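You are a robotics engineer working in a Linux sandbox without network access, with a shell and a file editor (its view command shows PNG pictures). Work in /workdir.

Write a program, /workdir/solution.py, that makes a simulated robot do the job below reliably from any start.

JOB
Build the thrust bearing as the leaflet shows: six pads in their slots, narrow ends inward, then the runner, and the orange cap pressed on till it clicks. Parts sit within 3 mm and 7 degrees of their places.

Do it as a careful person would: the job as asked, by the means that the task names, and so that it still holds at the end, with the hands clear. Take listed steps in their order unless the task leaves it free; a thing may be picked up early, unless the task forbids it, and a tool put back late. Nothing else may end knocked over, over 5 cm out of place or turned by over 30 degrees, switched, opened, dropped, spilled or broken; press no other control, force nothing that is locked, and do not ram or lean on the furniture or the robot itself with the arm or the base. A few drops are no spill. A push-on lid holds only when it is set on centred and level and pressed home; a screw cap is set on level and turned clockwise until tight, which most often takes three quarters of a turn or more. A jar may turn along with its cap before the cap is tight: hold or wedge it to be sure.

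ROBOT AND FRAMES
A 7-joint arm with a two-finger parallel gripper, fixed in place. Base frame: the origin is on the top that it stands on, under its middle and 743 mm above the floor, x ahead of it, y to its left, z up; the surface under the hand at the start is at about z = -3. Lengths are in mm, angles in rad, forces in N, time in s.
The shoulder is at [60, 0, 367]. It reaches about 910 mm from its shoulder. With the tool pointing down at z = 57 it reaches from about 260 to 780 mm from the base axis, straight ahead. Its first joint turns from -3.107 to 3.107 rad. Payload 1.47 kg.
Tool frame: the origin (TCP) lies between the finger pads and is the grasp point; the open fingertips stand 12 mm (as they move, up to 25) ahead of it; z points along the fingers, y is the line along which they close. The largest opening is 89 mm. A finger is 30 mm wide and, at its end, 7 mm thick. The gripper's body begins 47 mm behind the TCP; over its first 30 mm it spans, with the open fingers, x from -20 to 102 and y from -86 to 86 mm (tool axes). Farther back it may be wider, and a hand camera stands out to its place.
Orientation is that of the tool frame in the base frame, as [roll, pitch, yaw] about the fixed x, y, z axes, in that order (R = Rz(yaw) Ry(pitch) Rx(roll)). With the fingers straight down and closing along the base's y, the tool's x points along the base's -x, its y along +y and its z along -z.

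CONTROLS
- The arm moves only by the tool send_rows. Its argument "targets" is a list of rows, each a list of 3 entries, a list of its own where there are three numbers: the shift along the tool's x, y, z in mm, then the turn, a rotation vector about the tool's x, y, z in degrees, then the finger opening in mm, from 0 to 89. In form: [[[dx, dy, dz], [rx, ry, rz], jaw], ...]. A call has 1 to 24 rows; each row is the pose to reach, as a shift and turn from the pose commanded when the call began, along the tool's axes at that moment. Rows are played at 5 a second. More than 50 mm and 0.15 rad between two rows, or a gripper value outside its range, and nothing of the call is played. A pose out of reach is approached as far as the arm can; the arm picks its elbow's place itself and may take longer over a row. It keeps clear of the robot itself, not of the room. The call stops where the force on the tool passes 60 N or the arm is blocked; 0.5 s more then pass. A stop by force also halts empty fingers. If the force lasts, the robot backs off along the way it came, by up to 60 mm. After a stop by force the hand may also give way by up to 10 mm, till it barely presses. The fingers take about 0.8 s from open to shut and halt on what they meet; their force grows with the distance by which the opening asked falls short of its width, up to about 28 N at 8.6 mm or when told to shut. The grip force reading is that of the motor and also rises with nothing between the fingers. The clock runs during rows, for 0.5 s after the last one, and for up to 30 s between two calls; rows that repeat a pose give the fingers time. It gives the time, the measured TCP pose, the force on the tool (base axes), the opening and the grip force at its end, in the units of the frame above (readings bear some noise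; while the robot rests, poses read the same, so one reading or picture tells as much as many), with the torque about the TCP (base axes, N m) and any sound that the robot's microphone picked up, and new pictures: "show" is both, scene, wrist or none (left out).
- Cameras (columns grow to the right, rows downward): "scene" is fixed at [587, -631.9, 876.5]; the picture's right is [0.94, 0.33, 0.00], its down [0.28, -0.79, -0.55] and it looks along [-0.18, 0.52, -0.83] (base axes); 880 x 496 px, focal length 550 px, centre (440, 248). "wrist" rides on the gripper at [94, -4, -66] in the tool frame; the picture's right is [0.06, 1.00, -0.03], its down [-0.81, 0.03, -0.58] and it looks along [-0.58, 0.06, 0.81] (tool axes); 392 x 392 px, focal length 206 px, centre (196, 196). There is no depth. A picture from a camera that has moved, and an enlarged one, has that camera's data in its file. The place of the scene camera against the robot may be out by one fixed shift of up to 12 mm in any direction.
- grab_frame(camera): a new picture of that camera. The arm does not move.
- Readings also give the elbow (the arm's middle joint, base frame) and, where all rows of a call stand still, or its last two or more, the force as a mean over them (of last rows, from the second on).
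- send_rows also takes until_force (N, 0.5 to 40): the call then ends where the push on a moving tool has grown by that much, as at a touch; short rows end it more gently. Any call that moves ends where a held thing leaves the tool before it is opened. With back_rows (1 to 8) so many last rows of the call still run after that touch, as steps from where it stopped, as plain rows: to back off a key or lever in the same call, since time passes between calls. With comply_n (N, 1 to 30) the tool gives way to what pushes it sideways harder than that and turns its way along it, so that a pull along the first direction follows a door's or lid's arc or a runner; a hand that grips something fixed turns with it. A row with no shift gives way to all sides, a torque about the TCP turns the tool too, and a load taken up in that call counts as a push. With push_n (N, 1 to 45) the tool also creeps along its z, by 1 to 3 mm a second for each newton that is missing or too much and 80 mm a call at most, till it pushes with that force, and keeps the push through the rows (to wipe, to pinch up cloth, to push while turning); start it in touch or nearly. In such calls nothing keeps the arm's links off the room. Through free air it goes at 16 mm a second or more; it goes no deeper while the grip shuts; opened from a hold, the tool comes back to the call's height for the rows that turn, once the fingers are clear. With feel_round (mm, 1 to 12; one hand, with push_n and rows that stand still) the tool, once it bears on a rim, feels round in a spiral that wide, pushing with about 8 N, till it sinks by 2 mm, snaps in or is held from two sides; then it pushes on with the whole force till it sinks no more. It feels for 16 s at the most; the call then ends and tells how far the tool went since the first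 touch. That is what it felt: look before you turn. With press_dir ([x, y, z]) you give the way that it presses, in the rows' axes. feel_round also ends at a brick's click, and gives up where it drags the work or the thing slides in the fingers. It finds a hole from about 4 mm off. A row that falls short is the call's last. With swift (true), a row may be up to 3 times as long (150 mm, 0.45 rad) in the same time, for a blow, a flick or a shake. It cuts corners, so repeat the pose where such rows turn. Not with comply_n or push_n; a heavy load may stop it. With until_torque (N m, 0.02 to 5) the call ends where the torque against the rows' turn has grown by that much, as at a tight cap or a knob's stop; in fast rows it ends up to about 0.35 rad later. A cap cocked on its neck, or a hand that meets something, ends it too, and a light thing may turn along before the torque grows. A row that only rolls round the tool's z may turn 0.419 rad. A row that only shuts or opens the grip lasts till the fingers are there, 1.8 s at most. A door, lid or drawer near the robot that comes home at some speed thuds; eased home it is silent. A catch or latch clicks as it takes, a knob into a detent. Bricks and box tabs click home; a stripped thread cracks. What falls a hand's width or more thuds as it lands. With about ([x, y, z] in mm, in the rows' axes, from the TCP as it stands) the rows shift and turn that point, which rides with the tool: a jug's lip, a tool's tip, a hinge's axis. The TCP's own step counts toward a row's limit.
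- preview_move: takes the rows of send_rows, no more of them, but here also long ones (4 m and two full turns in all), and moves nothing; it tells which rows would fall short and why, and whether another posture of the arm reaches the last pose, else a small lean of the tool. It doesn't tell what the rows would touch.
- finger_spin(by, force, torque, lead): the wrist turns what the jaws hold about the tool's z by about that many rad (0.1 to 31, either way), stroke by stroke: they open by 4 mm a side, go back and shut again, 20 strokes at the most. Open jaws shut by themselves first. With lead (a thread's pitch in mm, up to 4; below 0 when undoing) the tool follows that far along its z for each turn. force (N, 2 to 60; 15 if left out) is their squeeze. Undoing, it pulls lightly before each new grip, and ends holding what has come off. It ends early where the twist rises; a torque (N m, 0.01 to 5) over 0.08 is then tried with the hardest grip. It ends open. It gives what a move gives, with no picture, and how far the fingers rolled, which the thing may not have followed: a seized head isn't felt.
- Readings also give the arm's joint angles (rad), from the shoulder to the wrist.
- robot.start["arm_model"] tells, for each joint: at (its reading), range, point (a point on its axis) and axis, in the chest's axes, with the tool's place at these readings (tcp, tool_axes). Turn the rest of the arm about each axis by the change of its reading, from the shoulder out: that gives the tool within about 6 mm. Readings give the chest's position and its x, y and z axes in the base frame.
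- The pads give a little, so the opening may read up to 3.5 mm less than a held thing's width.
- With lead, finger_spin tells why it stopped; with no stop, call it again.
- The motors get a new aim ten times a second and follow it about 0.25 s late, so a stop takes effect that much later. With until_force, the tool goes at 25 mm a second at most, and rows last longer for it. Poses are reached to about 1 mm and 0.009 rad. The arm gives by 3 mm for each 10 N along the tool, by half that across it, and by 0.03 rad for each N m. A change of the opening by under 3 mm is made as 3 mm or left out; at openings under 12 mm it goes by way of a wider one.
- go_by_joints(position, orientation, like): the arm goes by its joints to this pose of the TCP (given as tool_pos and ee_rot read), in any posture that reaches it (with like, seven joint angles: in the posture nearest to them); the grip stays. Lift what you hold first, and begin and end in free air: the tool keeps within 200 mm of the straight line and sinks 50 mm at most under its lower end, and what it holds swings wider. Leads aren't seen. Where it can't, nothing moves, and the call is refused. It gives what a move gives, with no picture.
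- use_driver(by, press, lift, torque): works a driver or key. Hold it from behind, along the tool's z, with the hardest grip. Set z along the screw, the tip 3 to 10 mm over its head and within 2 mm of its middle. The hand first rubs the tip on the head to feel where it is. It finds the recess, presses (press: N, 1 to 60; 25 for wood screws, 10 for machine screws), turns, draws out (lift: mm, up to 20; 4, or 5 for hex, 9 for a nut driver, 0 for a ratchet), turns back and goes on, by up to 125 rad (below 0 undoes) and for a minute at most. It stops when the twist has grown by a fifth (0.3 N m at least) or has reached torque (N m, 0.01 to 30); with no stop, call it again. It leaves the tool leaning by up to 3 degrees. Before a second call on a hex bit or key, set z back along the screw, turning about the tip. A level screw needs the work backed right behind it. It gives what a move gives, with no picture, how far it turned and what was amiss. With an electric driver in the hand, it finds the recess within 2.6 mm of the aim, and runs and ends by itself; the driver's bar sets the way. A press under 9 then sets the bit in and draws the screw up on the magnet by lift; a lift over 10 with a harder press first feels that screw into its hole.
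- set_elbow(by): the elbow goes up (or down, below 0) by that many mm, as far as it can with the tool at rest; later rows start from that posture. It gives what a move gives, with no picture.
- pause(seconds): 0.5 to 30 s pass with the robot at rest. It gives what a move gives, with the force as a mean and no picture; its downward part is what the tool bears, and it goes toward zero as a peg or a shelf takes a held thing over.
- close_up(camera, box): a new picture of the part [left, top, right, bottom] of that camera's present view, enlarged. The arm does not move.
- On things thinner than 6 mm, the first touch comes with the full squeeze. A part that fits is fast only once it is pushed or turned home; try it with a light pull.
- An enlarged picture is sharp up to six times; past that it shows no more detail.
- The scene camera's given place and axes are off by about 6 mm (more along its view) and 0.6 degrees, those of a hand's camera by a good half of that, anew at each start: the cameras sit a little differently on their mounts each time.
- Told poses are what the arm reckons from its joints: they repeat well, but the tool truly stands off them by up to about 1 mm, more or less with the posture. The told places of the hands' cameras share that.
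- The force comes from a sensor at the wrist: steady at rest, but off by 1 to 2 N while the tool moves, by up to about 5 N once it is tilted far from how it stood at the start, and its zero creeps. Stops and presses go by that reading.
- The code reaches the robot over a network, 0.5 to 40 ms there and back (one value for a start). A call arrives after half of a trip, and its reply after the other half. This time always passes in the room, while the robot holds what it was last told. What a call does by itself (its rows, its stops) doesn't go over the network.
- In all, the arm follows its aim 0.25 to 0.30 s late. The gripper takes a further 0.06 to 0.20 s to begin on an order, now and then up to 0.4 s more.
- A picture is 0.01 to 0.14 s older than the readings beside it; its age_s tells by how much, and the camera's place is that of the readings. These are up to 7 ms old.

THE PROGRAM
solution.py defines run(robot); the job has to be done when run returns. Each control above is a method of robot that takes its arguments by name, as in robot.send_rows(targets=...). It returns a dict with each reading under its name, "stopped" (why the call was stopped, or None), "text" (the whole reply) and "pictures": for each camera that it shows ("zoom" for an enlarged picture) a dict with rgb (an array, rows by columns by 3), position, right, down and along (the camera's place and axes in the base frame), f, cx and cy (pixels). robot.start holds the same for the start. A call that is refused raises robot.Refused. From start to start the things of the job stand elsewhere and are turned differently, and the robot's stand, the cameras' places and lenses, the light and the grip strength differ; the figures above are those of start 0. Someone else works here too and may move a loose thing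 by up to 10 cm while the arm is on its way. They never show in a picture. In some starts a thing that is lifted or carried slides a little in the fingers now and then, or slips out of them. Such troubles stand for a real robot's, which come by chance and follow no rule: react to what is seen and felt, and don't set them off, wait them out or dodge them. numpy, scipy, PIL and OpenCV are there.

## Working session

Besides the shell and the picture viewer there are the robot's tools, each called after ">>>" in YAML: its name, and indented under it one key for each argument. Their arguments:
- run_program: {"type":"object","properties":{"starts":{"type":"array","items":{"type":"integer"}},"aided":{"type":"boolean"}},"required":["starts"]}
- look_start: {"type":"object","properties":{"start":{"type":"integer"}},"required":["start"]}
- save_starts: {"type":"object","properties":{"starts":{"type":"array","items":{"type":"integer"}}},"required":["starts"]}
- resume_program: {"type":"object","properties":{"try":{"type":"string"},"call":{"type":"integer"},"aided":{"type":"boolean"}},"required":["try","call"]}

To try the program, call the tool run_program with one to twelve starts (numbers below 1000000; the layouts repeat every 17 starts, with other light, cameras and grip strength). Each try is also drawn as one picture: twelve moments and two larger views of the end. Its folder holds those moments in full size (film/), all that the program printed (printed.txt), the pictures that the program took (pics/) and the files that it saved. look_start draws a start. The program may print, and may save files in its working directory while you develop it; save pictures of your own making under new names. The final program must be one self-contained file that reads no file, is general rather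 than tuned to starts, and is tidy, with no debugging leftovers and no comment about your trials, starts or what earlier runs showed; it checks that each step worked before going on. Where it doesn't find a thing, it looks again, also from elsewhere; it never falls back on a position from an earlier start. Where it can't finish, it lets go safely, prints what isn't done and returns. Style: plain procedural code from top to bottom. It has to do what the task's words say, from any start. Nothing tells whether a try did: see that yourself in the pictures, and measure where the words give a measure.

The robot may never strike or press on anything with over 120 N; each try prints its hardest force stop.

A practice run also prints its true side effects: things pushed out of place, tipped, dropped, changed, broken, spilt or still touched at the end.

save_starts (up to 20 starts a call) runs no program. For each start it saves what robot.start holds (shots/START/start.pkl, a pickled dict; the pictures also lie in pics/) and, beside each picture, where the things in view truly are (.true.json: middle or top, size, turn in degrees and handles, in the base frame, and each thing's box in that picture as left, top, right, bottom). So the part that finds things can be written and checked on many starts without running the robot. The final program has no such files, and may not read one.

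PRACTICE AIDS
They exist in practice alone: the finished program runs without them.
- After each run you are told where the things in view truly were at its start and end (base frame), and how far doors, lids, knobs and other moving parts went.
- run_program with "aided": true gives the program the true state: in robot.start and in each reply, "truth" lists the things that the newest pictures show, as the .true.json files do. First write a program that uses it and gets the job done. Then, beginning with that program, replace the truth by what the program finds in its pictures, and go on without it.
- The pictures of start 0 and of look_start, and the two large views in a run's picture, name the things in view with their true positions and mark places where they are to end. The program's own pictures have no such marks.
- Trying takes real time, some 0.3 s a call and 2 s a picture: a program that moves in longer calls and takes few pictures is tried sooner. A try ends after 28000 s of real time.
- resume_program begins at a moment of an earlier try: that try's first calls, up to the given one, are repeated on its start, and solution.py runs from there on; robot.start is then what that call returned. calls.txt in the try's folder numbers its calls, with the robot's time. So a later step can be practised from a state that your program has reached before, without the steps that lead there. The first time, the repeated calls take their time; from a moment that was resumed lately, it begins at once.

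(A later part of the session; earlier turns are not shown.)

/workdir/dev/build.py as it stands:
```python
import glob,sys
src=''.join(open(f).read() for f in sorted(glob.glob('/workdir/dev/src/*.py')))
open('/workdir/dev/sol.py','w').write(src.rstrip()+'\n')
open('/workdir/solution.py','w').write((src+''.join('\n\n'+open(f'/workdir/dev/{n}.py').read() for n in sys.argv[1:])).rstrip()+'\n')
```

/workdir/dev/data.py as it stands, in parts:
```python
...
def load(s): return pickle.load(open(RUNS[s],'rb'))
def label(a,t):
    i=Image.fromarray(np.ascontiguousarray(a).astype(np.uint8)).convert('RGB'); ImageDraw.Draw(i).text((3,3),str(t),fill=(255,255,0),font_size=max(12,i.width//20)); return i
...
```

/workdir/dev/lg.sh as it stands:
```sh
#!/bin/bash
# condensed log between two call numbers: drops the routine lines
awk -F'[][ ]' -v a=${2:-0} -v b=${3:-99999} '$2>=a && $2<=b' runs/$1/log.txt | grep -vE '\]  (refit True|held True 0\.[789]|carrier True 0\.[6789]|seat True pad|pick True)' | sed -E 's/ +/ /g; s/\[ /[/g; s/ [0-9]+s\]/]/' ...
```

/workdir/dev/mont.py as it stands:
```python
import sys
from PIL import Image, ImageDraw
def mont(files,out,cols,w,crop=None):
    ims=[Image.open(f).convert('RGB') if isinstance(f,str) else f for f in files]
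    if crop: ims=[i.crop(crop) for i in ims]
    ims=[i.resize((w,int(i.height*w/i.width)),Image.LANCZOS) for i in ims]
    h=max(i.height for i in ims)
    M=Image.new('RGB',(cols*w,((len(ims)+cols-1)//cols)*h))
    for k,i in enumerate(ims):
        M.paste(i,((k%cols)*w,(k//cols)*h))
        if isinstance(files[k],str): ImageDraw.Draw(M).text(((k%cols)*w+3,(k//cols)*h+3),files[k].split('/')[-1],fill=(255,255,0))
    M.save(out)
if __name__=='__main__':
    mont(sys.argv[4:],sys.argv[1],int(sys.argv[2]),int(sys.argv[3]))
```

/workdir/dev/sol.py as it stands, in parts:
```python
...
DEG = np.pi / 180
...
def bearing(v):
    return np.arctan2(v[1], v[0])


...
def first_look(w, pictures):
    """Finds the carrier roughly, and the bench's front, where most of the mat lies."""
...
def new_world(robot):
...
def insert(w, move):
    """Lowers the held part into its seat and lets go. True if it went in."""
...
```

View /workdir/runs/022_start108/film.png

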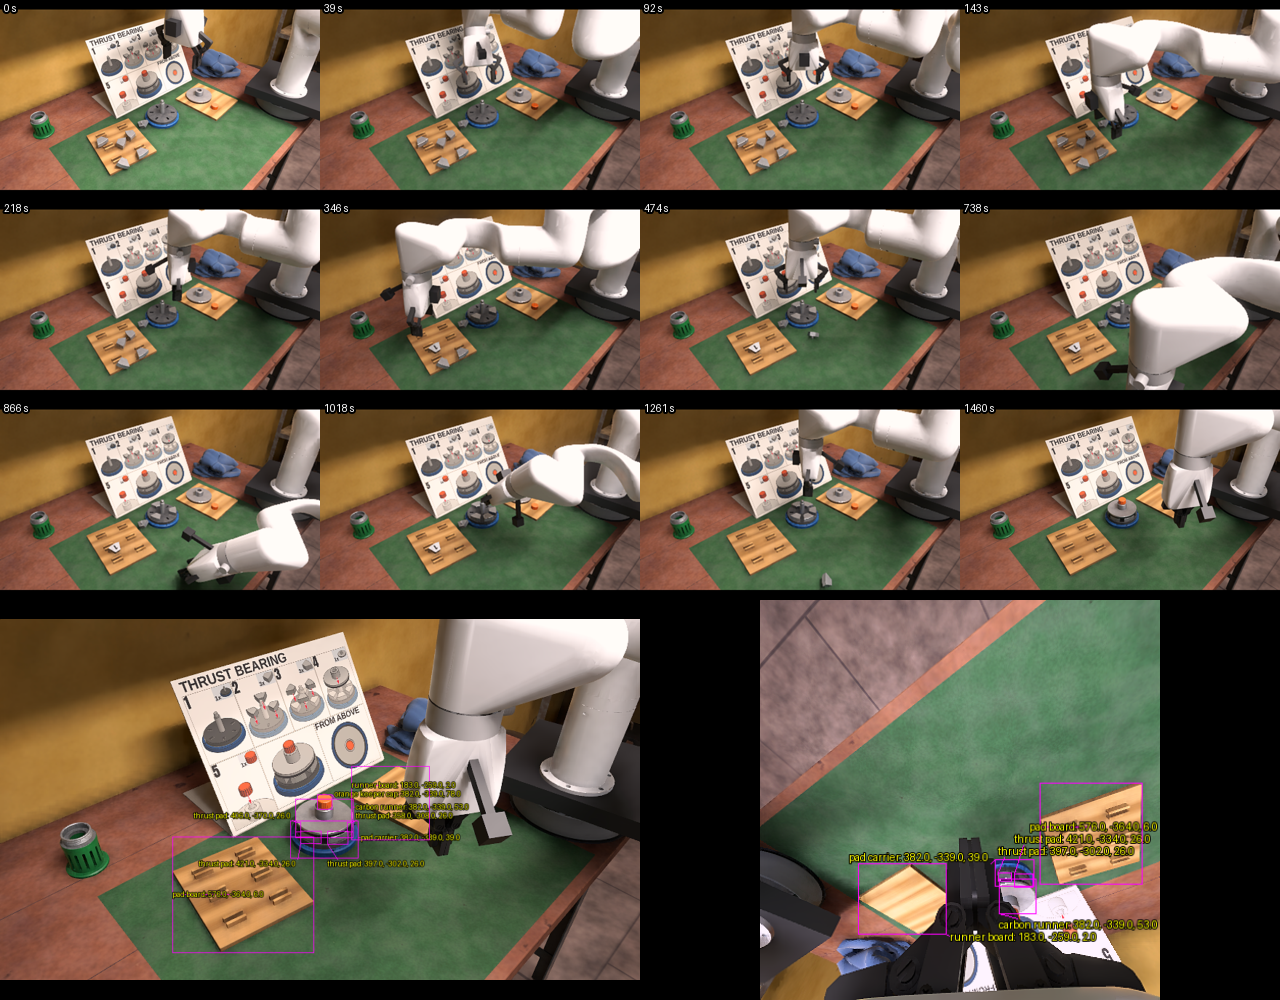

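>>> run_program:
  starts: [114,115,116,117,118,119,120,121,122,123,124,125]

```text
start 114: the program ran to its end; ended at 712 s after 426 calls; force stops 0; side effects: none; picture: runs/023_start114/film.png
truly, at the start (base frame, mm): pad carrier middle [446.0, 259.0, 34.0], turned 81.0 degrees; thrust pad middle [637.0, 444.0, 13.0], turned -54.0 degrees; thrust pad middle [644.0, 260.0, 13.0], turned -74.0 degrees; thrust pad middle [194.0, 401.0, 3.0], turned 55.0 degrees; thrust pad middle [604.0, 385.0, 13.0], turned -100.0 degrees; thrust pad middle [586.0, 327.0, 14.0], turned 18.0 degrees; thrust pad middle [559.0, 293.0, 13.0], turned -14.0 degrees; carbon runner middle [232.0, 254.0, 18.0], turned -178.0 degrees; orange keeper cap middle [713.0, 301.0, 9.0], turned 111.0 degrees; runner board middle [225.0, 283.0, -3.0], turned -173.0 degrees; thrust bearing leaflet middle [379.0, 596.0, 124.0], turned 4.0 degrees; valve strainer middle [16.0, 587.0, 29.0], turned -62.0 degrees
truly, at the end (base frame, mm): pad carrier middle [446.0, 259.0, 34.0], turned 81.0 degrees; thrust pad middle [452.0, 299.0, 21.0], turned 81.0 degrees; thrust pad middle [484.0, 273.0, 21.0], turned 21.0 degrees; thrust pad middle [440.0, 220.0, 21.0], turned -99.0 degrees; thrust pad middle [477.0, 234.0, 21.0], turned -38.0 degrees; carbon runner middle [446.0, 260.0, 49.0], turned -177.0 degrees; orange keeper cap middle [446.0, 259.0, 74.0], turned 112.0 degrees
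The bearing is built.
done 8 surveyx1 layx1

start 115: the program ran to its end; ended at 1040 s after 624 calls; force stops 0; side effects: none; picture: runs/023_start115/film.png
truly, at the start (base frame, mm): pad carrier middle [227.0, -436.0, 34.0], turned 40.0 degrees; thrust pad middle [460.0, -534.0, 3.0], turned -103.0 degrees; thrust pad middle [373.0, -627.0, 14.0], turned 151.0 degrees; thrust pad middle [384.0, -720.0, 6.0], turned 45.0 degrees; thrust pad middle [327.0, -570.0, 13.0], turned 109.0 degrees; thrust pad middle [303.0, -588.0, 14.0], turned 153.0 degrees; thrust pad middle [302.0, -679.0, 13.0], turned 118.0 degrees; carbon runner middle [20.0, -384.0, 18.0], turned -37.0 degrees; orange keeper cap middle [99.0, -259.0, 10.0], turned 100.0 degrees; runner board middle [65.0, -333.0, -3.0], turned 145.0 degrees; blue work shorts middle [-183.0, -288.0, 26.0], its own corners (two of the hem, then the upper outer ends) [[-144.0, -258.0, -7.0], [-239.0, -187.0, -7.0], [-318.0, -264.0, -4.0], [-219.0, -378.0, -5.0]], the middle of its top edge [-255.0, -257.0, -7.0], 18% lying open; thrust bearing leaflet middle [37.0, -713.0, 125.0], turned 139.0 degrees
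truly, at the end (base frame, mm): pad carrier middle [227.0, -436.0, 34.0], turned 40.0 degrees; thrust pad middle [234.0, -475.0, 21.0], turned -80.0 degrees; thrust pad middle [264.0, -449.0, 21.0], turned -20.0 degrees; thrust pad middle [220.0, -398.0, 21.0], turned 100.0 degrees; thrust pad middle [257.0, -411.0, 21.0], turned 39.0 degrees; carbon runner middle [227.0, -436.0, 48.0], turned -47.0 degrees; orange keeper cap middle [227.0, -436.0, 73.0], turned 91.0 degrees; runner board middle [65.0, -333.0, -3.0], turned 145.0 degrees
The bearing is built.
done 8 surveyx2 slipx1 layx4

start 116: the program ran to its end; ended at 780 s after 466 calls; force stops 0; side effects: none; picture: runs/023_start116/film.png
truly, at the start (base frame, mm): pad carrier middle [479.0, -199.0, 33.0], turned 172.0 degrees; thrust pad middle [785.0, -105.0, 2.0], turned 175.0 degrees; thrust pad middle [734.0, -210.0, 12.0], turned 14.0 degrees; thrust pad middle [784.0, -281.0, 11.0], turned -68.0 degrees; thrust pad middle [599.0, -154.0, 11.0], turned 20.0 degrees; thrust pad middle [656.0, -230.0, 12.0], turned -166.0 degrees; thrust pad middle [660.0, -108.0, 1.0], turned 158.0 degrees; carbon runner middle [287.0, -288.0, 16.0], turned -87.0 degrees; orange keeper cap middle [265.0, -127.0, 8.0], turned 116.0 degrees; runner board middle [274.0, -222.0, -5.0], turned -162.0 degrees; thrust bearing leaflet middle [427.0, -474.0, 123.0], turned -174.0 degrees; pad board middle [695.0, -220.0, 0.0], turned -166.0 degrees
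truly, at the end (base frame, mm): pad carrier middle [480.0, -199.0, 33.0], turned 172.0 degrees; thrust pad middle [519.0, -204.0, 20.0], turned -8.0 degrees; thrust pad middle [504.0, -167.0, 20.0], turned 53.0 degrees; thrust pad middle [465.0, -162.0, 20.0], turned 112.0 degrees; thrust pad middle [495.0, -236.0, 20.0], turned -68.0 degrees; carbon runner middle [479.0, -199.0, 47.0], turned -73.0 degrees; orange keeper cap middle [480.0, -199.0, 72.0], turned 106.0 degrees; pad board middle [695.0, -220.0, 0.0], turned -166.0 degrees
The bearing is built.
done 8 surveyx1 travelx8 lowerx4 layx1

start 117: the program ran to its end; ended at 663 s after 433 calls; force stops 0; side effects: none; picture: runs/023_start117/film.png
truly, at the start (base frame, mm): pad carrier middle [515.0, -202.0, 34.0], turned 178.0 degrees; thrust pad middle [653.0, -55.0, 1.0], turned -175.0 degrees; thrust pad middle [351.0, -101.0, 12.0], turned -49.0 degrees; thrust pad middle [771.0, -259.0, 13.0], turned -146.0 degrees; thrust pad middle [330.0, -167.0, 12.0], turned 4.0 degrees; thrust pad middle [382.0, -183.0, 13.0], turned -1.0 degrees; thrust pad middle [763.0, -41.0, 2.0], turned 74.0 degrees; carbon runner middle [727.0, -117.0, 18.0], turned -91.0 degrees; orange keeper cap middle [714.0, -267.0, 9.0], turned 131.0 degrees; pad board middle [341.0, -182.0, 0.0], turned -1.0 degrees; runner board middle [700.0, -177.0, -4.0], turned 0.0 degrees
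truly, at the end (base frame, mm): pad carrier middle [515.0, -202.0, 34.0], turned 178.0 degrees; thrust pad middle [496.0, -166.0, 21.0], turned 118.0 degrees; thrust pad middle [534.0, -238.0, 21.0], turned -62.0 degrees; thrust pad middle [493.0, -237.0, 21.0], turned -122.0 degrees; thrust pad middle [474.0, -201.0, 21.0], turned 178.0 degrees; thrust pad middle [536.0, -168.0, 21.0], turned 58.0 degrees; thrust pad middle [556.0, -203.0, 21.0], turned -1.0 degrees; carbon runner middle [515.0, -202.0, 49.0], turned -81.0 degrees; orange keeper cap middle [515.0, -202.0, 74.0], turned 118.0 degrees; pad board middle [341.0, -182.0, 0.0], turned -1.0 degrees; runner board middle [700.0, -177.0, -4.0], turned 0.0 degrees
The bearing is built.
done 8 surveyx1 layx1

start 118: the program ran to its end; ended at 565 s after 376 calls; force stops 0; side effects: none; picture: runs/023_start118/film.png
truly, at the start (base frame, mm): pad carrier middle [503.0, 192.0, 38.0], turned -13.0 degrees; thrust pad middle [284.0, 100.0, 17.0], turned -6.0 degrees; thrust pad middle [329.0, 146.0, 16.0], turned -116.0 degrees; thrust pad middle [257.0, 194.0, 16.0], turned 114.0 degrees; thrust pad middle [366.0, 91.0, 17.0], turned 174.0 degrees; thrust pad middle [373.0, 154.0, 17.0], turned -6.0 degrees; thrust pad middle [340.0, 213.0, 16.0], turned 40.0 degrees; carbon runner middle [652.0, 66.0, 22.0], turned 172.0 degrees; orange keeper cap middle [770.0, 212.0, 14.0], turned -94.0 degrees; pad board middle [332.0, 158.0, 5.0], turned -6.0 degrees; valve strainer middle [165.0, 482.0, 37.0], turned -2.0 degrees; thrust bearing leaflet middle [534.0, 428.0, 128.0], turned -6.0 degrees
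truly, at the end (base frame, mm): pad carrier middle [503.0, 192.0, 38.0], turned -13.0 degrees; thrust pad middle [515.0, 154.0, 25.0], turned -72.0 degrees; thrust pad middle [492.0, 231.0, 25.0], turned 108.0 degrees; thrust pad middle [476.0, 163.0, 25.0], turned -133.0 degrees; thrust pad middle [465.0, 201.0, 25.0], turned 168.0 degrees; thrust pad middle [543.0, 184.0, 25.0], turned -13.0 degrees; carbon runner middle [504.0, 193.0, 53.0], turned -179.0 degrees; orange keeper cap middle [503.0, 192.0, 78.0], turned -101.0 degrees; pad board middle [332.0, 158.0, 5.0], turned -6.0 degrees; runner board middle [673.0, 157.0, 0.0], turned -13.0 degrees
The bearing is built.
done 8 surveyx1

start 119: the program ran to its end; ended at 3778 s after 2373 calls; force stops 0; side effects: none; picture: runs/023_start119/film.png
truly, at the start (base frame, mm): pad carrier middle [438.0, -165.0, 43.0], turned -48.0 degrees; thrust pad middle [230.0, -21.0, 20.0], turned 57.0 degrees; thrust pad middle [282.0, 82.0, 20.0], turned -28.0 degrees; thrust pad middle [368.0, 120.0, 20.0], turned 53.0 degrees; thrust pad middle [335.0, -25.0, 20.0], turned -95.0 degrees; thrust pad middle [431.0, 226.0, 12.0], turned -149.0 degrees; thrust pad middle [392.0, 18.0, 19.0], turned -98.0 degrees; carbon runner middle [666.0, -237.0, 24.0], turned -110.0 degrees; orange keeper cap middle [569.0, -412.0, 5.0], turned 135.0 degrees; pad board middle [332.0, 15.0, 7.0], turned -43.0 degrees; valve strainer middle [473.0, 347.0, 36.0], turned -31.0 degrees; thrust bearing leaflet middle [710.0, 2.0, 129.0], turned -49.0 degrees
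truly, at the end (base frame, mm): pad carrier middle [438.0, -165.0, 43.0], turned -48.0 degrees; thrust pad middle [467.0, -198.0, 29.0], turned -48.0 degrees; thrust pad middle [409.0, -133.0, 29.0], turned 132.0 degrees; thrust pad middle [480.0, -157.0, 29.0], turned 12.0 degrees; thrust pad middle [424.0, -207.0, 29.0], turned -108.0 degrees; thrust pad middle [451.0, -123.0, 29.0], turned 72.0 degrees; thrust pad middle [396.0, -174.0, 29.0], turned -168.0 degrees; carbon runner middle [716.0, -229.0, 20.0], turned -111.0 degrees; orange keeper cap middle [465.0, -529.0, 5.0], turned 80.0 degrees; runner board middle [575.0, -300.0, 2.0], turned -38.0 degrees
Not in place: runner, cap.
done 6 surveyx1 layx2 lowerx1 noplanx2 rescuex1 pickx61

start 120: the program ran to its end; ended at 6 s after 4 calls; force stops 0; side effects: none; picture: runs/023_start120/film.png
truly, at the start (base frame, mm): pad carrier middle [461.0, -267.0, 33.0], turned -55.0 degrees; thrust pad middle [474.0, -380.0, 12.0], turned 57.0 degrees; thrust pad middle [334.0, 4.0, 2.0], turned 52.0 degrees; thrust pad middle [610.0, -401.0, 12.0], turned 93.0 degrees; thrust pad middle [511.0, -473.0, 12.0], turned 148.0 degrees; thrust pad middle [595.0, -457.0, 13.0], turned -68.0 degrees; thrust pad middle [314.0, -58.0, 13.0], turned -133.0 degrees; carbon runner middle [428.0, -130.0, 18.0], turned -147.0 degrees; orange keeper cap middle [295.0, -92.0, 10.0], turned 98.0 degrees; valve strainer middle [495.0, 169.0, 31.0], turned -46.0 degrees; runner board middle [382.0, -107.0, -3.0], turned -47.0 degrees
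truly, at the end (base frame, mm): pad carrier middle [461.0, -267.0, 33.0], turned -55.0 degrees; thrust pad middle [474.0, -380.0, 12.0], turned 57.0 degrees; thrust pad middle [334.0, 4.0, 2.0], turned 52.0 degrees; thrust pad middle [610.0, -401.0, 12.0], turned 93.0 degrees; thrust pad middle [511.0, -473.0, 12.0], turned 148.0 degrees; thrust pad middle [595.0, -457.0, 13.0], turned -68.0 degrees; thrust pad middle [314.0, -58.0, 13.0], turned -133.0 degrees; carbon runner middle [428.0, -130.0, 18.0], turned -147.0 degrees; orange keeper cap middle [295.0, -92.0, 10.0], turned 98.0 degrees; runner board middle [382.0, -107.0, -3.0], turned -47.0 degrees; valve strainer middle [495.0, 169.0, 31.0], turned -46.0 degrees; thrust bearing leaflet middle [698.0, -135.0, 125.0], turned -58.0 degrees
Nothing is done: the carrier could not be found and measured.
done 0 STOP:cked; the commanded pose is nox2

start 121: the program ran to its end; ended at 645 s after 424 calls; force stops 0; side effects: none; picture: runs/023_start121/film.png
truly, at the start (base frame, mm): pad carrier middle [452.0, 227.0, 35.0], turned 0.0 degrees; thrust pad middle [159.0, 147.0, 5.0], turned -21.0 degrees; thrust pad middle [268.0, 228.0, 12.0], turned -73.0 degrees; thrust pad middle [260.0, 137.0, 13.0], turned -130.0 degrees; thrust pad middle [203.0, 289.0, 13.0], turned 4.0 degrees; thrust pad middle [316.0, 228.0, 14.0], turned -3.0 degrees; thrust pad middle [334.0, 357.0, 2.0], turned 153.0 degrees; carbon runner middle [653.0, 238.0, 17.0], turned 85.0 degrees; orange keeper cap middle [747.0, 245.0, 5.0], turned 110.0 degrees; pad board middle [274.0, 230.0, 1.0], turned -3.0 degrees; valve strainer middle [142.0, 569.0, 30.0], turned -37.0 degrees; thrust bearing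 leaflet middle [415.0, 528.0, 123.0], turned -1.0 degrees
truly, at the end (base frame, mm): pad carrier middle [452.0, 227.0, 35.0], turned 0.0 degrees; thrust pad middle [472.0, 191.0, 22.0], turned -60.0 degrees; thrust pad middle [473.0, 263.0, 22.0], turned 60.0 degrees; thrust pad middle [431.0, 191.0, 22.0], turned -120.0 degrees; thrust pad middle [493.0, 227.0, 22.0], turned 0.0 degrees; carbon runner middle [451.0, 227.0, 50.0], turned 94.0 degrees; orange keeper cap middle [452.0, 227.0, 76.0], turned 114.0 degrees; runner board middle [648.0, 202.0, -4.0], turned -7.0 degrees; pad board middle [274.0, 230.0, 1.0], turned -3.0 degrees
The bearing is built.
done 8 surveyx1 layx1

start 122: the program ran to its end; ended at 809 s after 516 calls; force stops 0; side effects: none; picture: runs/023_start122/film.png
truly, at the start (base frame, mm): pad carrier middle [518.0, -59.0, 43.0], turned -37.0 degrees; thrust pad middle [356.0, 62.0, 18.0], turned -166.0 degrees; thrust pad middle [408.0, -22.0, 19.0], turned 137.0 degrees; thrust pad middle [435.0, 197.0, 8.0], turned -56.0 degrees; thrust pad middle [249.0, 36.0, 19.0], turned -55.0 degrees; thrust pad middle [491.0, 174.0, 8.0], turned -157.0 degrees; thrust pad middle [417.0, 74.0, 19.0], turned -120.0 degrees; carbon runner middle [740.0, -129.0, 24.0], turned -59.0 degrees; orange keeper cap middle [661.0, -56.0, 15.0], turned -124.0 degrees
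truly, at the end (base frame, mm): pad carrier middle [518.0, -59.0, 43.0], turned -37.0 degrees; thrust pad middle [478.0, -77.0, 29.0], turned -157.0 degrees; thrust pad middle [483.0, -33.0, 29.0], turned 143.0 degrees; thrust pad middle [553.0, -85.0, 29.0], turned -37.0 degrees; thrust pad middle [559.0, -42.0, 29.0], turned 23.0 degrees; thrust pad middle [524.0, -16.0, 29.0], turned 83.0 degrees; thrust pad middle [513.0, -103.0, 29.0], turned -97.0 degrees; carbon runner middle [518.0, -59.0, 59.0], turned -57.0 degrees; orange keeper cap middle [518.0, -59.0, 86.0], turned -120.0 degrees; runner board middle [677.0, -134.0, 1.0], turned -29.0 degrees
The bearing is built.
done 8 surveyx1 layx3

start 123: the program ran to its end; ended at 703 s after 437 calls; force stops 0; side effects: none; picture: runs/023_start123/film.png
truly, at the start (base frame, mm): pad carrier middle [529.0, 246.0, 33.0], turned -81.0 degrees; thrust pad middle [244.0, 195.0, 13.0], turned -163.0 degrees; thrust pad middle [273.0, 236.0, 13.0], turned -150.0 degrees; thrust pad middle [295.0, 332.0, 13.0], turned 102.0 degrees; thrust pad middle [385.0, 185.0, 13.0], turned 131.0 degrees; thrust pad middle [373.0, 217.0, 14.0], turned -19.0 degrees; thrust pad middle [419.0, 259.0, 13.0], turned -32.0 degrees; carbon runner middle [733.0, 218.0, 19.0], turned -8.0 degrees; orange keeper cap middle [668.0, 86.0, 11.0], turned 174.0 degrees; valve strainer middle [166.0, 599.0, 33.0], turned -44.0 degrees; pad board middle [336.0, 230.0, 2.0], turned -19.0 degrees
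truly, at the end (base frame, mm): pad carrier middle [529.0, 246.0, 33.0], turned -81.0 degrees; thrust pad middle [494.0, 259.0, 21.0], turned 159.0 degrees; thrust pad middle [559.0, 270.0, 21.0], turned 39.0 degrees; thrust pad middle [500.0, 222.0, 21.0], turned -141.0 degrees; thrust pad middle [524.0, 284.0, 21.0], turned 99.0 degrees; thrust pad middle [565.0, 232.0, 21.0], turned -21.0 degrees; thrust pad middle [536.0, 208.0, 21.0], turned -81.0 degrees; carbon runner middle [529.0, 246.0, 47.0], turned -18.0 degrees; orange keeper cap middle [529.0, 246.0, 71.0], turned -166.0 degrees; runner board middle [742.0, 158.0, -2.0], turned -13.0 degrees; pad board middle [336.0, 230.0, 2.0], turned -19.0 degrees
The bearing is built.
done 8 surveyx1 slipx1 pickx1 layx1

start 124: the program ran to its end; ended at 610 s after 423 calls; force stops 0; side effects: none; picture: runs/023_start124/film.png
truly, at the start (base frame, mm): pad carrier middle [514.0, -218.0, 38.0], turned 174.0 degrees; thrust pad middle [654.0, -120.0, 18.0], turned -47.0 degrees; thrust pad middle [605.0, -311.0, 8.0], turned 136.0 degrees; thrust pad middle [785.0, -216.0, 8.0], turned 165.0 degrees; thrust pad middle [751.0, -114.0, 8.0], turned 78.0 degrees; thrust pad middle [635.0, -208.0, 19.0], turned -163.0 degrees; thrust pad middle [695.0, -268.0, 18.0], turned 5.0 degrees; carbon runner middle [306.0, -295.0, 23.0], turned -170.0 degrees; orange keeper cap middle [419.0, -303.0, 15.0], turned -149.0 degrees; blue work shorts middle [100.0, -350.0, 32.0], its own corners (two of the hem, then the upper outer ends) [[107.0, -301.0, -1.0], [-11.0, -316.0, -1.0], [-13.0, -426.0, 2.0], [137.0, -439.0, 0.0]], the middle of its top edge [26.0, -377.0, -1.0], 18% lying open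; runner board middle [326.0, -245.0, 2.0], turned -172.0 degrees; thrust bearing leaflet middle [508.0, -464.0, 130.0], turned -176.0 degrees
truly, at the end (base frame, mm): pad carrier middle [514.0, -218.0, 38.0], turned 174.0 degrees; thrust pad middle [492.0, -249.0, 26.0], turned -126.0 degrees; thrust pad middle [553.0, -223.0, 26.0], turned -6.0 degrees; thrust pad middle [499.0, -183.0, 26.0], turned 113.0 degrees; thrust pad middle [477.0, -214.0, 26.0], turned 174.0 degrees; thrust pad middle [537.0, -188.0, 26.0], turned 54.0 degrees; carbon runner middle [515.0, -219.0, 52.0], turned -156.0 degrees; orange keeper cap middle [514.0, -218.0, 77.0], turned -141.0 degrees; pad board middle [673.0, -197.0, 7.0], turned -163.0 degrees; runner board middle [326.0, -245.0, 2.0], turned -172.0 degrees
The bearing is built.
done 8 surveyx1 layx1

start 125: the program ran to its end; ended at 1075 s after 718 calls; force stops 0; side effects: none; picture: runs/023_start125/film.png
truly, at the start (base frame, mm): pad carrier middle [382.0, -339.0, 39.0], turned -172.0 degrees; thrust pad middle [575.0, -270.0, 17.0], turned 82.0 degrees; thrust pad middle [619.0, -405.0, 17.0], turned 83.0 degrees; thrust pad middle [662.0, -308.0, 18.0], turned 44.0 degrees; thrust pad middle [584.0, -350.0, 17.0], turned 120.0 degrees; thrust pad middle [538.0, -351.0, 18.0], turned -18.0 degrees; thrust pad middle [475.0, -372.0, 10.0], turned -115.0 degrees; carbon runner middle [186.0, -295.0, 22.0], turned 64.0 degrees; orange keeper cap middle [216.0, -206.0, 14.0], turned 49.0 degrees; thrust bearing leaflet middle [270.0, -525.0, 129.0], turned 170.0 degrees; runner board middle [183.0, -259.0, 2.0], turned 176.0 degrees; blue work shorts middle [-69.0, -359.0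, 31.0], its own corners (two of the hem, then the upper outer ends) [[-50.0, -313.0, -2.0], [-168.0, -300.0, -2.0], [-197.0, -406.0, 1.0], [-54.0, -454.0, -1.0]], the middle of its top edge [-147.0, -369.0, -2.0], 18% lying open; pad board middle [576.0, -364.0, 6.0], turned 162.0 degrees
truly, at the end (base frame, mm): pad carrier middle [382.0, -339.0, 39.0], turned -172.0 degrees; thrust pad middle [397.0, -303.0, 26.0], turned 67.0 degrees; thrust pad middle [421.0, -334.0, 26.0], turned 9.0 degrees; thrust pad middle [406.0, -370.0, 26.0], turned -52.0 degrees; carbon runner middle [382.0, -339.0, 53.0], turned 50.0 degrees; orange keeper cap middle [382.0, -339.0, 78.0], turned 49.0 degrees; pad board middle [576.0, -364.0, 6.0], turned 162.0 degrees; runner board middle [184.0, -259.0, 2.0], turned 176.0 degrees
The bearing is built.
done 8 surveyx3 layx4 slipx2 travelx1 heldx1 lowerx1 refitx1 pickx1
```

```bash
cd /workdir; cat runs/023_start120/log.txt | cut -c1-220; cat runs/023_start120/calls.txt; ls runs/023_start120; echo; grep -n "runner" runs/023_start119/log.txt | head -4 | cut -c1-150
```

```text
[1 0s] STOP go_by_joints the arm was blocked; the commanded pose is now the measured one [362.2, 3.6, 333.1]
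[3 3s] STOP go_by_joints the arm was blocked; the commanded pose is now the measured one [349.0, -71.7, 298.0]
1 2.0 s go_by_joints
2 3.0 s pause
3 4.9 s go_by_joints
4 5.9 s pause
calls.txt
film
film.png
log.txt
pics
printed.txt
solution.py

6:[83 116s]  identify runner True [ 658.0 -238.0] 3 [ 666.2 -237.0    6.4] yaw20 tilt0 up[0.0 0.0 1.0] 0.84 len4172 twin0.78 2s
110:[419 683s] PLAN 8.0 runner [ 666.2 -237.0    6.4] yaw20 tilt0 up[0.0 0.0 1.0] w37 cost0.4 lean0/0 camx-0.5 -> SEAT 0.1s
122:[451 727s]  identify runner True [ 666.0 -237.0] 3 [ 667.1 -237.7    6.3] yaw20 tilt0 up[0.0 0.0 1.0] 0.80 len4175 twin0.75 2s
123:[451 727s] PLAN 8.0 runner [ 667.1 -237.7    6.3] yaw20 tilt0 up[0.0 0.0 1.0] w37 cost0.4 lean0/0 camx0.5 -> SEAT 0.1s
```

View /workdir/runs/023_start120/film.png

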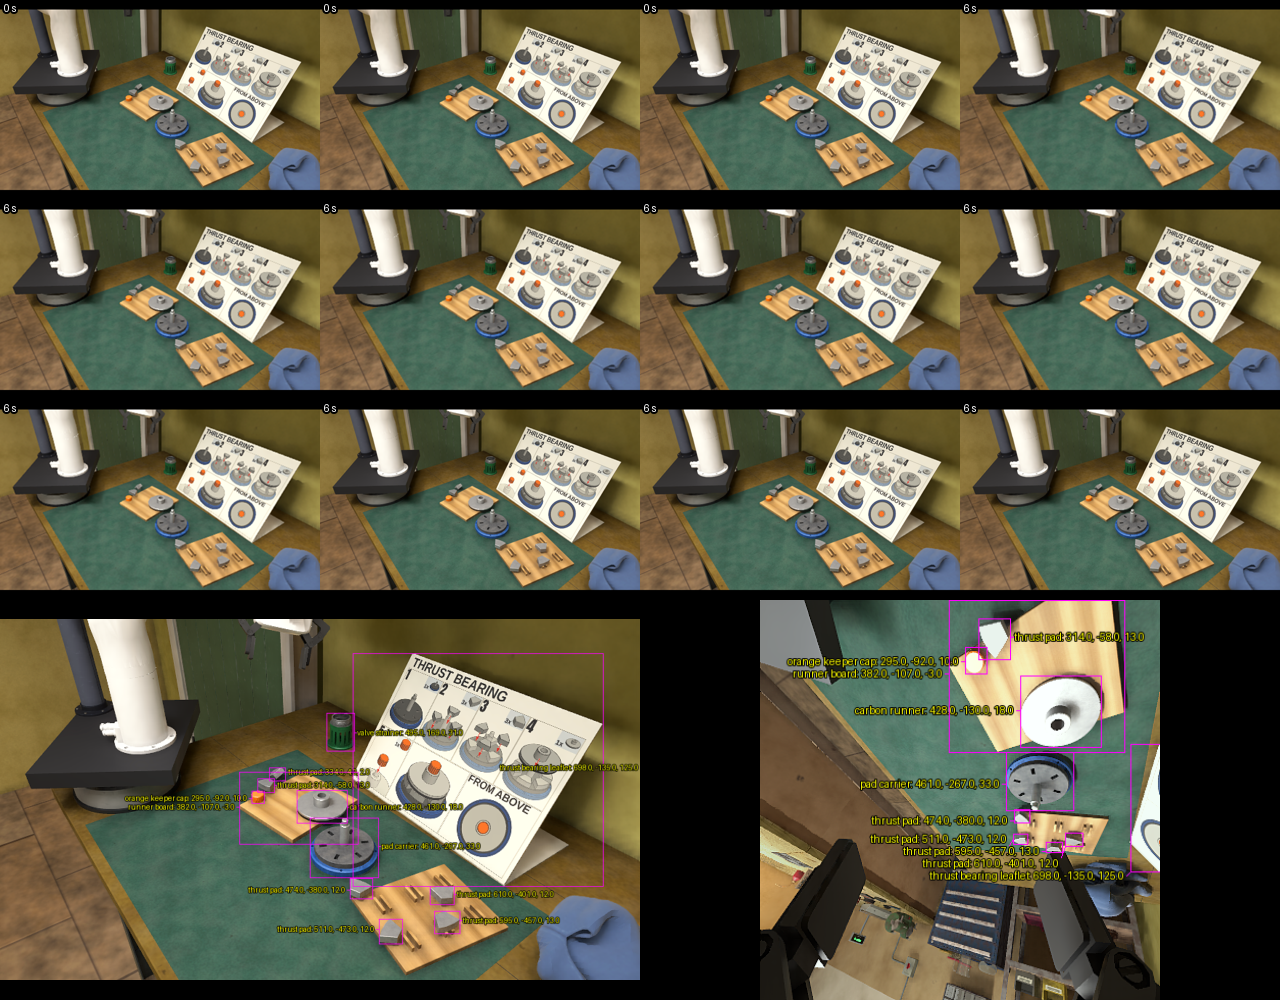

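>>> save_starts:
  starts: [120,103]

```text
shots/120: start.pkl, pics/000_scene.true.json, pics/000_wrist.true.json
shots/103: start.pkl, pics/000_scene.true.json, pics/000_wrist.true.json
```

```bash
cd /workdir && bash dev/lg.sh 023_start119 410 520 170; ls dev; ls runs | grep -E "start(1|18|35|52)$"
```

```text
[415] lower 0.3 d[-0.6 0.5 0.3] r[-0.1 -0.2 -0.1] [0.0, 0.0, 0.9] True
[419] PLAN 8.0 runner [666.2 -237.0 6.4] yaw20 tilt0 up[0.0 0.0 1.0] w37 cost0.4 lean0/0 camx-0.5 -> SEAT 0.1s
[428] find_carrier 3 0.74 [438.1 -165.1 26.5] yaw12 tilt0
[438] glide short d[-0.4 0.1 -14.4] r[-0.0 0.2 0.1] [-1.1, -0.1, -4.7] [-0.1, 0.05, -0.01] stopped in row 4: the force on the tool changed by as much a
[442] pick False jaw 7.1 F0.1
[451] identify runner True [666.0 -237.0] 3 [667.1 -237.7 6.3] yaw20 tilt0 up[0.0 0.0 1.0] 0.80 len4175 twin0.75 2s
[451] PLAN 8.0 runner [667.1 -237.7 6.3] yaw20 tilt0 up[0.0 0.0 1.0] w37 cost0.4 lean0/0 camx0.5 -> SEAT 0.1s
[460] find_carrier 3 0.73 [438.2 -165.1 26.5] yaw12 tilt0
[470] glide short d[-0.3 0.8 -14.5] r[0.2 0.3 0.1] [-0.9, 0.1, 0.2] [-0.04, -0.24, 0.01] stopped in row 4: the force on the tool changed by as much a
[474] pick False jaw 7.4 F0.0
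[483] identify runner True [667.0 -238.0] 3 [667.3 -237.1 6.2] yaw-160 tilt0 up[-0.0 -0.0 1.0] 0.85 len4199 twin0.84 3s
[483] PLAN 8.0 runner [667.3 -237.1 6.2] yaw-160 tilt0 up[-0.0 -0.0 1.0] w37 cost0.4 lean0/0 camx0.5 -> SEAT 0.1s
[492] find_carrier 3 0.76 [438.1 -165.1 26.5] yaw12 tilt0
[502] glide short d[-0.2 0.6 -14.9] r[0.1 -0.1 -0.0] [-1.1, -0.3, 0.2] [0.07, -0.18, 0.04] stopped in row 4: the force on the tool changed by as much a
[506] pick False jaw 8.5 F0.1
[515] identify runner True [667.0 -237.0] 3 [668.1 -237.2 6.4] yaw-90 tilt0 up[-0.0 0.0 1.0] 0.83 len4170 twin0.75 3s
[515] PLAN 8.0 runner [668.1 -237.2 6.4] yaw-90 tilt0 up[-0.0 0.0 1.0] w37 cost0.4 lean0/0 camx-0.5 -> SEAT 0.1s
build.py
col.py
col1.py
data.py
dbg.py
drop.py
ed.py
fit0.py
geo.py
kin.py
lg.sh
lib0.py
lint.py
m1.py
m2.py
m3.py
mont.py
mos.py
probe.py
sol.py
src
src_bak_019
stats.py
t1.py
t10.py
t2.py
t3.py
t4.py
t5.py
t6.py
t7.py
t8.py
t9.py
x1.npy
012_start1
018_start1
020_start1
```

```bash
cd /workdir && export OMP_NUM_THREADS=1 OPENBLAS_NUM_THREADS=1 && python3 dev/build.py && cat > /tmp/t.py <<'E'
import sys; sys.path.insert(0,'/workdir/dev')
from data import *
import sol; from sol import *
import types,os
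for s in sorted(map(int,os.listdir('shots')),key=lambda s:(s%17,s)):
    st=pickle.load(open(f'shots/{s}/start.pkl','rb'))
    w=new_world(types.SimpleNamespace(start=st)); ok=first_look(w,st['pictures'])
    if s%17==1 or s<17:
        az = bearing(w['carrier'][:3, 3] - w['shoulder']) + w['side'] * 40 * DEG
        print(s,ok,np.round(st['tool_pos']),np.round(st['joint angles'],2),np.round(st['elbow']),'car',w['carrier'][:2,3],'front',round(bearing(w['front'])/DEG),w['side'],round(az,2))
E
python3 /tmp/t.py; cat > solution.py <<'E'
def run(robot):
    s=robot.start; print(s['tool_pos'],s['ft_force'],s['gripper_width']); j=s['gripper_width']-11
    for k in range(3):
        r=robot.send_rows(targets=[[[0,0,-3.5*i],[0,0,0],j] for i in (1,2,3,4,4)]); print(r['tool_pos'],r['ft_force'],r['moment'],r['stopped'])
    r=robot.go_by_joints(position=r['tool_pos'],orientation=r['ee_rot'],like=r['joint angles']); r=robot.pause(seconds=0.5); print(r['tool_pos'],r['ee_rot'],r['ft_force'])
E
```

```text
0 True [ 202. -302.  378.] [-1.24 -0.5   0.09  2.36  0.04  1.28  1.97] [ 35.  90. 650.] car [ 440. -164.] front -144 -1.0 -1.11
1 True [ 442. -280.  244.] [-0.21  0.12 -0.43  2.16  0.07  0.87  2.46] [137. -39. 652.] car [ 460. -232.] front -141 -1.0 -1.22
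18 True [ 441. -141.  313.] [-1.   -0.24  0.6   2.29  0.16  1.06  2.66] [ 70.  39. 662.] car [ 468. -232.] front -154 -1.0 -1.22
35 True [ 437. -123.  291.] [-0.84 -0.23  0.5   2.36  0.13  0.99  2.72] [ 64.  34. 663.] car [ 460. -260.] front -154 -1.0 -1.27
52 True [ 246. -461.  326.] [-1.14  0.09 -0.05  1.93  0.    1.12  1.95] [ 91. -73. 654.] car [ 444. -236.] front -139 -1.0 -1.25
103 True [ 244. -314.  325.] [-1.12 -0.35  0.07  2.4   0.03  1.09  2.08] [ 40.  49. 660.] car [ 444. -248.] front -150 -1.0 -1.27
120 True [306.  91. 323.] [ 0.78 -0.8  -0.35  2.67 -0.26  1.25 -2.53] [ -52. -135.  607.] car [ 452. -252.] front -162 -1.0 -1.27
2 True [314. 339. 307.] [ 0.76 -0.13  0.17  2.24  0.02  1.03 -2.23] [ 64.  16. 664.] car [440. 228.] front -101 -1.0 -0.16
3 True [258. 190. 326.] [ 0.78 -0.7  -0.01  2.64 -0.01  1.2  -2.37] [ -46. -105.  625.] car [512. -32.] front -131 -1.0 -0.77
4 True [ 443. -133.  285.] [-1.87 -0.89  1.28  2.27  0.87  1.34  2.12] [172. 194. 563.] car [ 364. -408.] front 60 1.0 -0.23
5 True [414.  44. 321.] [ 0.85 -0.48 -0.65  2.42 -0.31  1.13 -2.75] [ 20. -93. 647.] car [ 524. -220.] front 80 1.0 0.26
6 True [452. -98. 327.] [-1.8  -0.94  1.18  2.2   0.85  1.48  2.2 ] [157. 208. 556.] car [ 384. -344.] front 66 1.0 -0.12
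7 True [ 331. -327.  256.] [-0.92 -0.06  0.04  2.32  0.    0.87  2.26] [ 83. -27. 663.] car [548. -40.] front -120 -1.0 -0.78
8 True [391.  -5. 299.] [ 0.85 -0.63 -0.77  2.53 -0.47  1.14 -2.75] [  -7. -131.  626.] car [ 436. -176.] front -155 -1.0 -1.14
9 True [515.   8. 278.] [ 1.69 -0.56 -1.52  2.14 -0.62  1.12 -2.66] [ 130. -145.  618.] car [ 468. -308.] front 76 1.0 0.05
10 True [416. 203. 334.] [ 1.03 -0.23 -0.48  2.23 -0.12  1.11 -2.52] [ 70. -31. 663.] car [496. 144.] front -119 -1.0 -0.38
11 True [ 341. -218.  272.] [-0.92 -0.32  0.26  2.53  0.1   0.93  2.4 ] [ 43.  44. 661.] car [444. -52.] front -111 -1.0 -0.83
12 True [454.  -9. 299.] [-1.69  0.89  1.93  2.29 -0.84  1.36 -2.49] [  84. -220.  566.] car [448. 264.] front -87 -1.0 -0.1
13 True [ 497. -195.  266.] [-0.32  0.1  -0.11  2.11  0.01  0.94  2.71] [135. -30. 653.] car [ 204. -444.] front 37 1.0 -0.56
14 True [ 436. -157.  317.] [-0.95 -0.23  0.52  2.28  0.13  1.06  2.64] [ 69.  33. 663.] car [ 468. -220.] front 87 1.0 0.2
15 True [ 346. -184.  310.] [-1.04 -0.47  0.42  2.5   0.21  1.08  2.39] [ 33.  88. 650.] car [ 520. -200.] front 95 1.0 0.29
16 True [ 441. -139.  308.] [-0.98 -0.23  0.6   2.3   0.15  1.04  2.67] [ 71.  37. 662.] car [480. 200.] front -97 -1.0 -0.25
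```

View /workdir/shots/120/pics/000_scene.png

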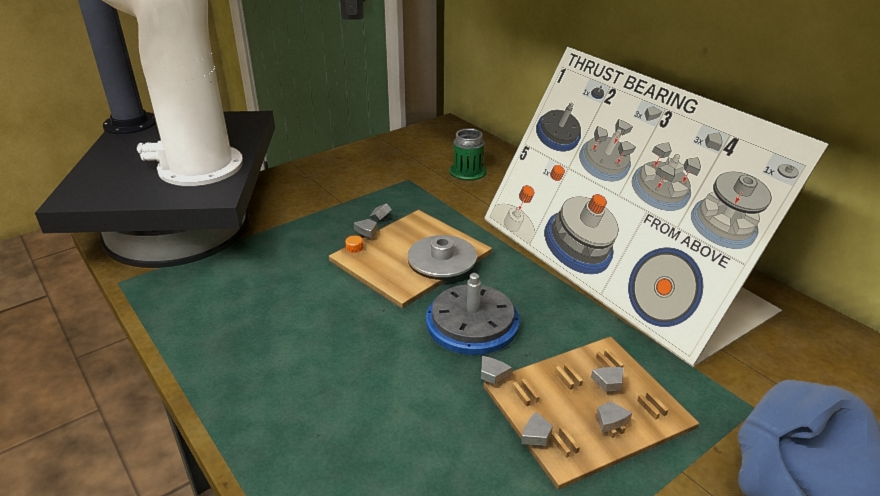

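>>> resume_program:
  try: "023_start119"
  call: 437

```text
start 119: the program ran to its end; ended at 717 s after 5 calls; force stops 0; side effects: tb runner is still touched; picture: runs/025_start119/film.png
truly, at the start (base frame, mm): pad carrier middle [438.0, -165.0, 43.0], turned -48.0 degrees; thrust pad middle [230.0, -21.0, 20.0], turned 57.0 degrees; thrust pad middle [282.0, 82.0, 20.0], turned -28.0 degrees; thrust pad middle [368.0, 120.0, 20.0], turned 53.0 degrees; thrust pad middle [335.0, -25.0, 20.0], turned -95.0 degrees; thrust pad middle [431.0, 226.0, 12.0], turned -149.0 degrees; thrust pad middle [392.0, 18.0, 19.0], turned -98.0 degrees; carbon runner middle [666.0, -237.0, 24.0], turned -110.0 degrees; orange keeper cap middle [569.0, -412.0, 5.0], turned 135.0 degrees; pad board middle [332.0, 15.0, 7.0], turned -43.0 degrees; valve strainer middle [473.0, 347.0, 36.0], turned -31.0 degrees; thrust bearing leaflet middle [710.0, 2.0, 129.0], turned -49.0 degrees
truly, at the end (base frame, mm): pad carrier middle [438.0, -165.0, 43.0], turned -48.0 degrees; thrust pad middle [467.0, -198.0, 29.0], turned -48.0 degrees; thrust pad middle [409.0, -133.0, 29.0], turned 132.0 degrees; thrust pad middle [480.0, -157.0, 29.0], turned 12.0 degrees; thrust pad middle [424.0, -207.0, 29.0], turned -108.0 degrees; thrust pad middle [451.0, -123.0, 29.0], turned 72.0 degrees; thrust pad middle [396.0, -174.0, 29.0], turned -168.0 degrees; carbon runner middle [666.0, -238.0, 67.0], turned -110.0 degrees; orange keeper cap middle [569.0, -412.0, 5.0], turned 135.0 degrees; runner board middle [602.0, -271.0, 2.0], turned -38.0 degrees; blue work shorts middle [818.0, -385.0, 31.0], its own corners (two of the hem, then the upper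 outer ends) [[774.0, -408.0, -2.0], [857.0, -493.0, -2.0], [947.0, -430.0, 1.0], [867.0, -302.0, 0.0]], the middle of its top edge [884.0, -427.0, -2.0], 18% lying open; thrust bearing leaflet middle [710.0, 2.0, 129.0], turned -49.0 degrees; pad board middle [332.0, 15.0, 7.0], turned -43.0 degrees
[666.1, -237.4, 46.2] [-0.5, 0.8, 0.4] 38.1
[666.0, -237.2, 59.7] [-0.2, 0.4, -9.8] [-0.07, -0.04, -0.01] None
[666.2, -237.3, 74.9] [-0.2, 0.5, -9.6] [-0.08, -0.03, 0.0] None
[666.4, -237.9, 88.9] [-0.1, 0.3, -9.8] [-0.05, -0.02, -0.01] None
[666.2, -237.8, 89.3] [-3.137, 0.003, -1.747] [-0.1, 0.4, -9.8]
```

```bash
cd /workdir && cat > solution.py <<'E'
def run(robot):
    s=robot.start; print(s['tool_pos'],s['ee_rot'],s['ft_force'],s['joint angles'],s['elbow'])
E
export OMP_NUM_THREADS=1 OPENBLAS_NUM_THREADS=1; cat > /tmp/t.py <<'E'
import sys; sys.path.insert(0,'/workdir/dev')
from data import *
import os
ims=[label(np.array(Image.open(f'shots/{s}/pics/000_scene.png').convert('RGB').resize((440,248))),s) for s in range(17)]
W=Image.new('RGB',(440*3,248*6))
for i,m in enumerate(ims): W.paste(m,(440*(i%3),248*(i//3)))
W.save('/tmp/a.png')
E
python3 /tmp/t.py; grep -il shelf dev/*.py
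```

```text
dev/sol.py
```

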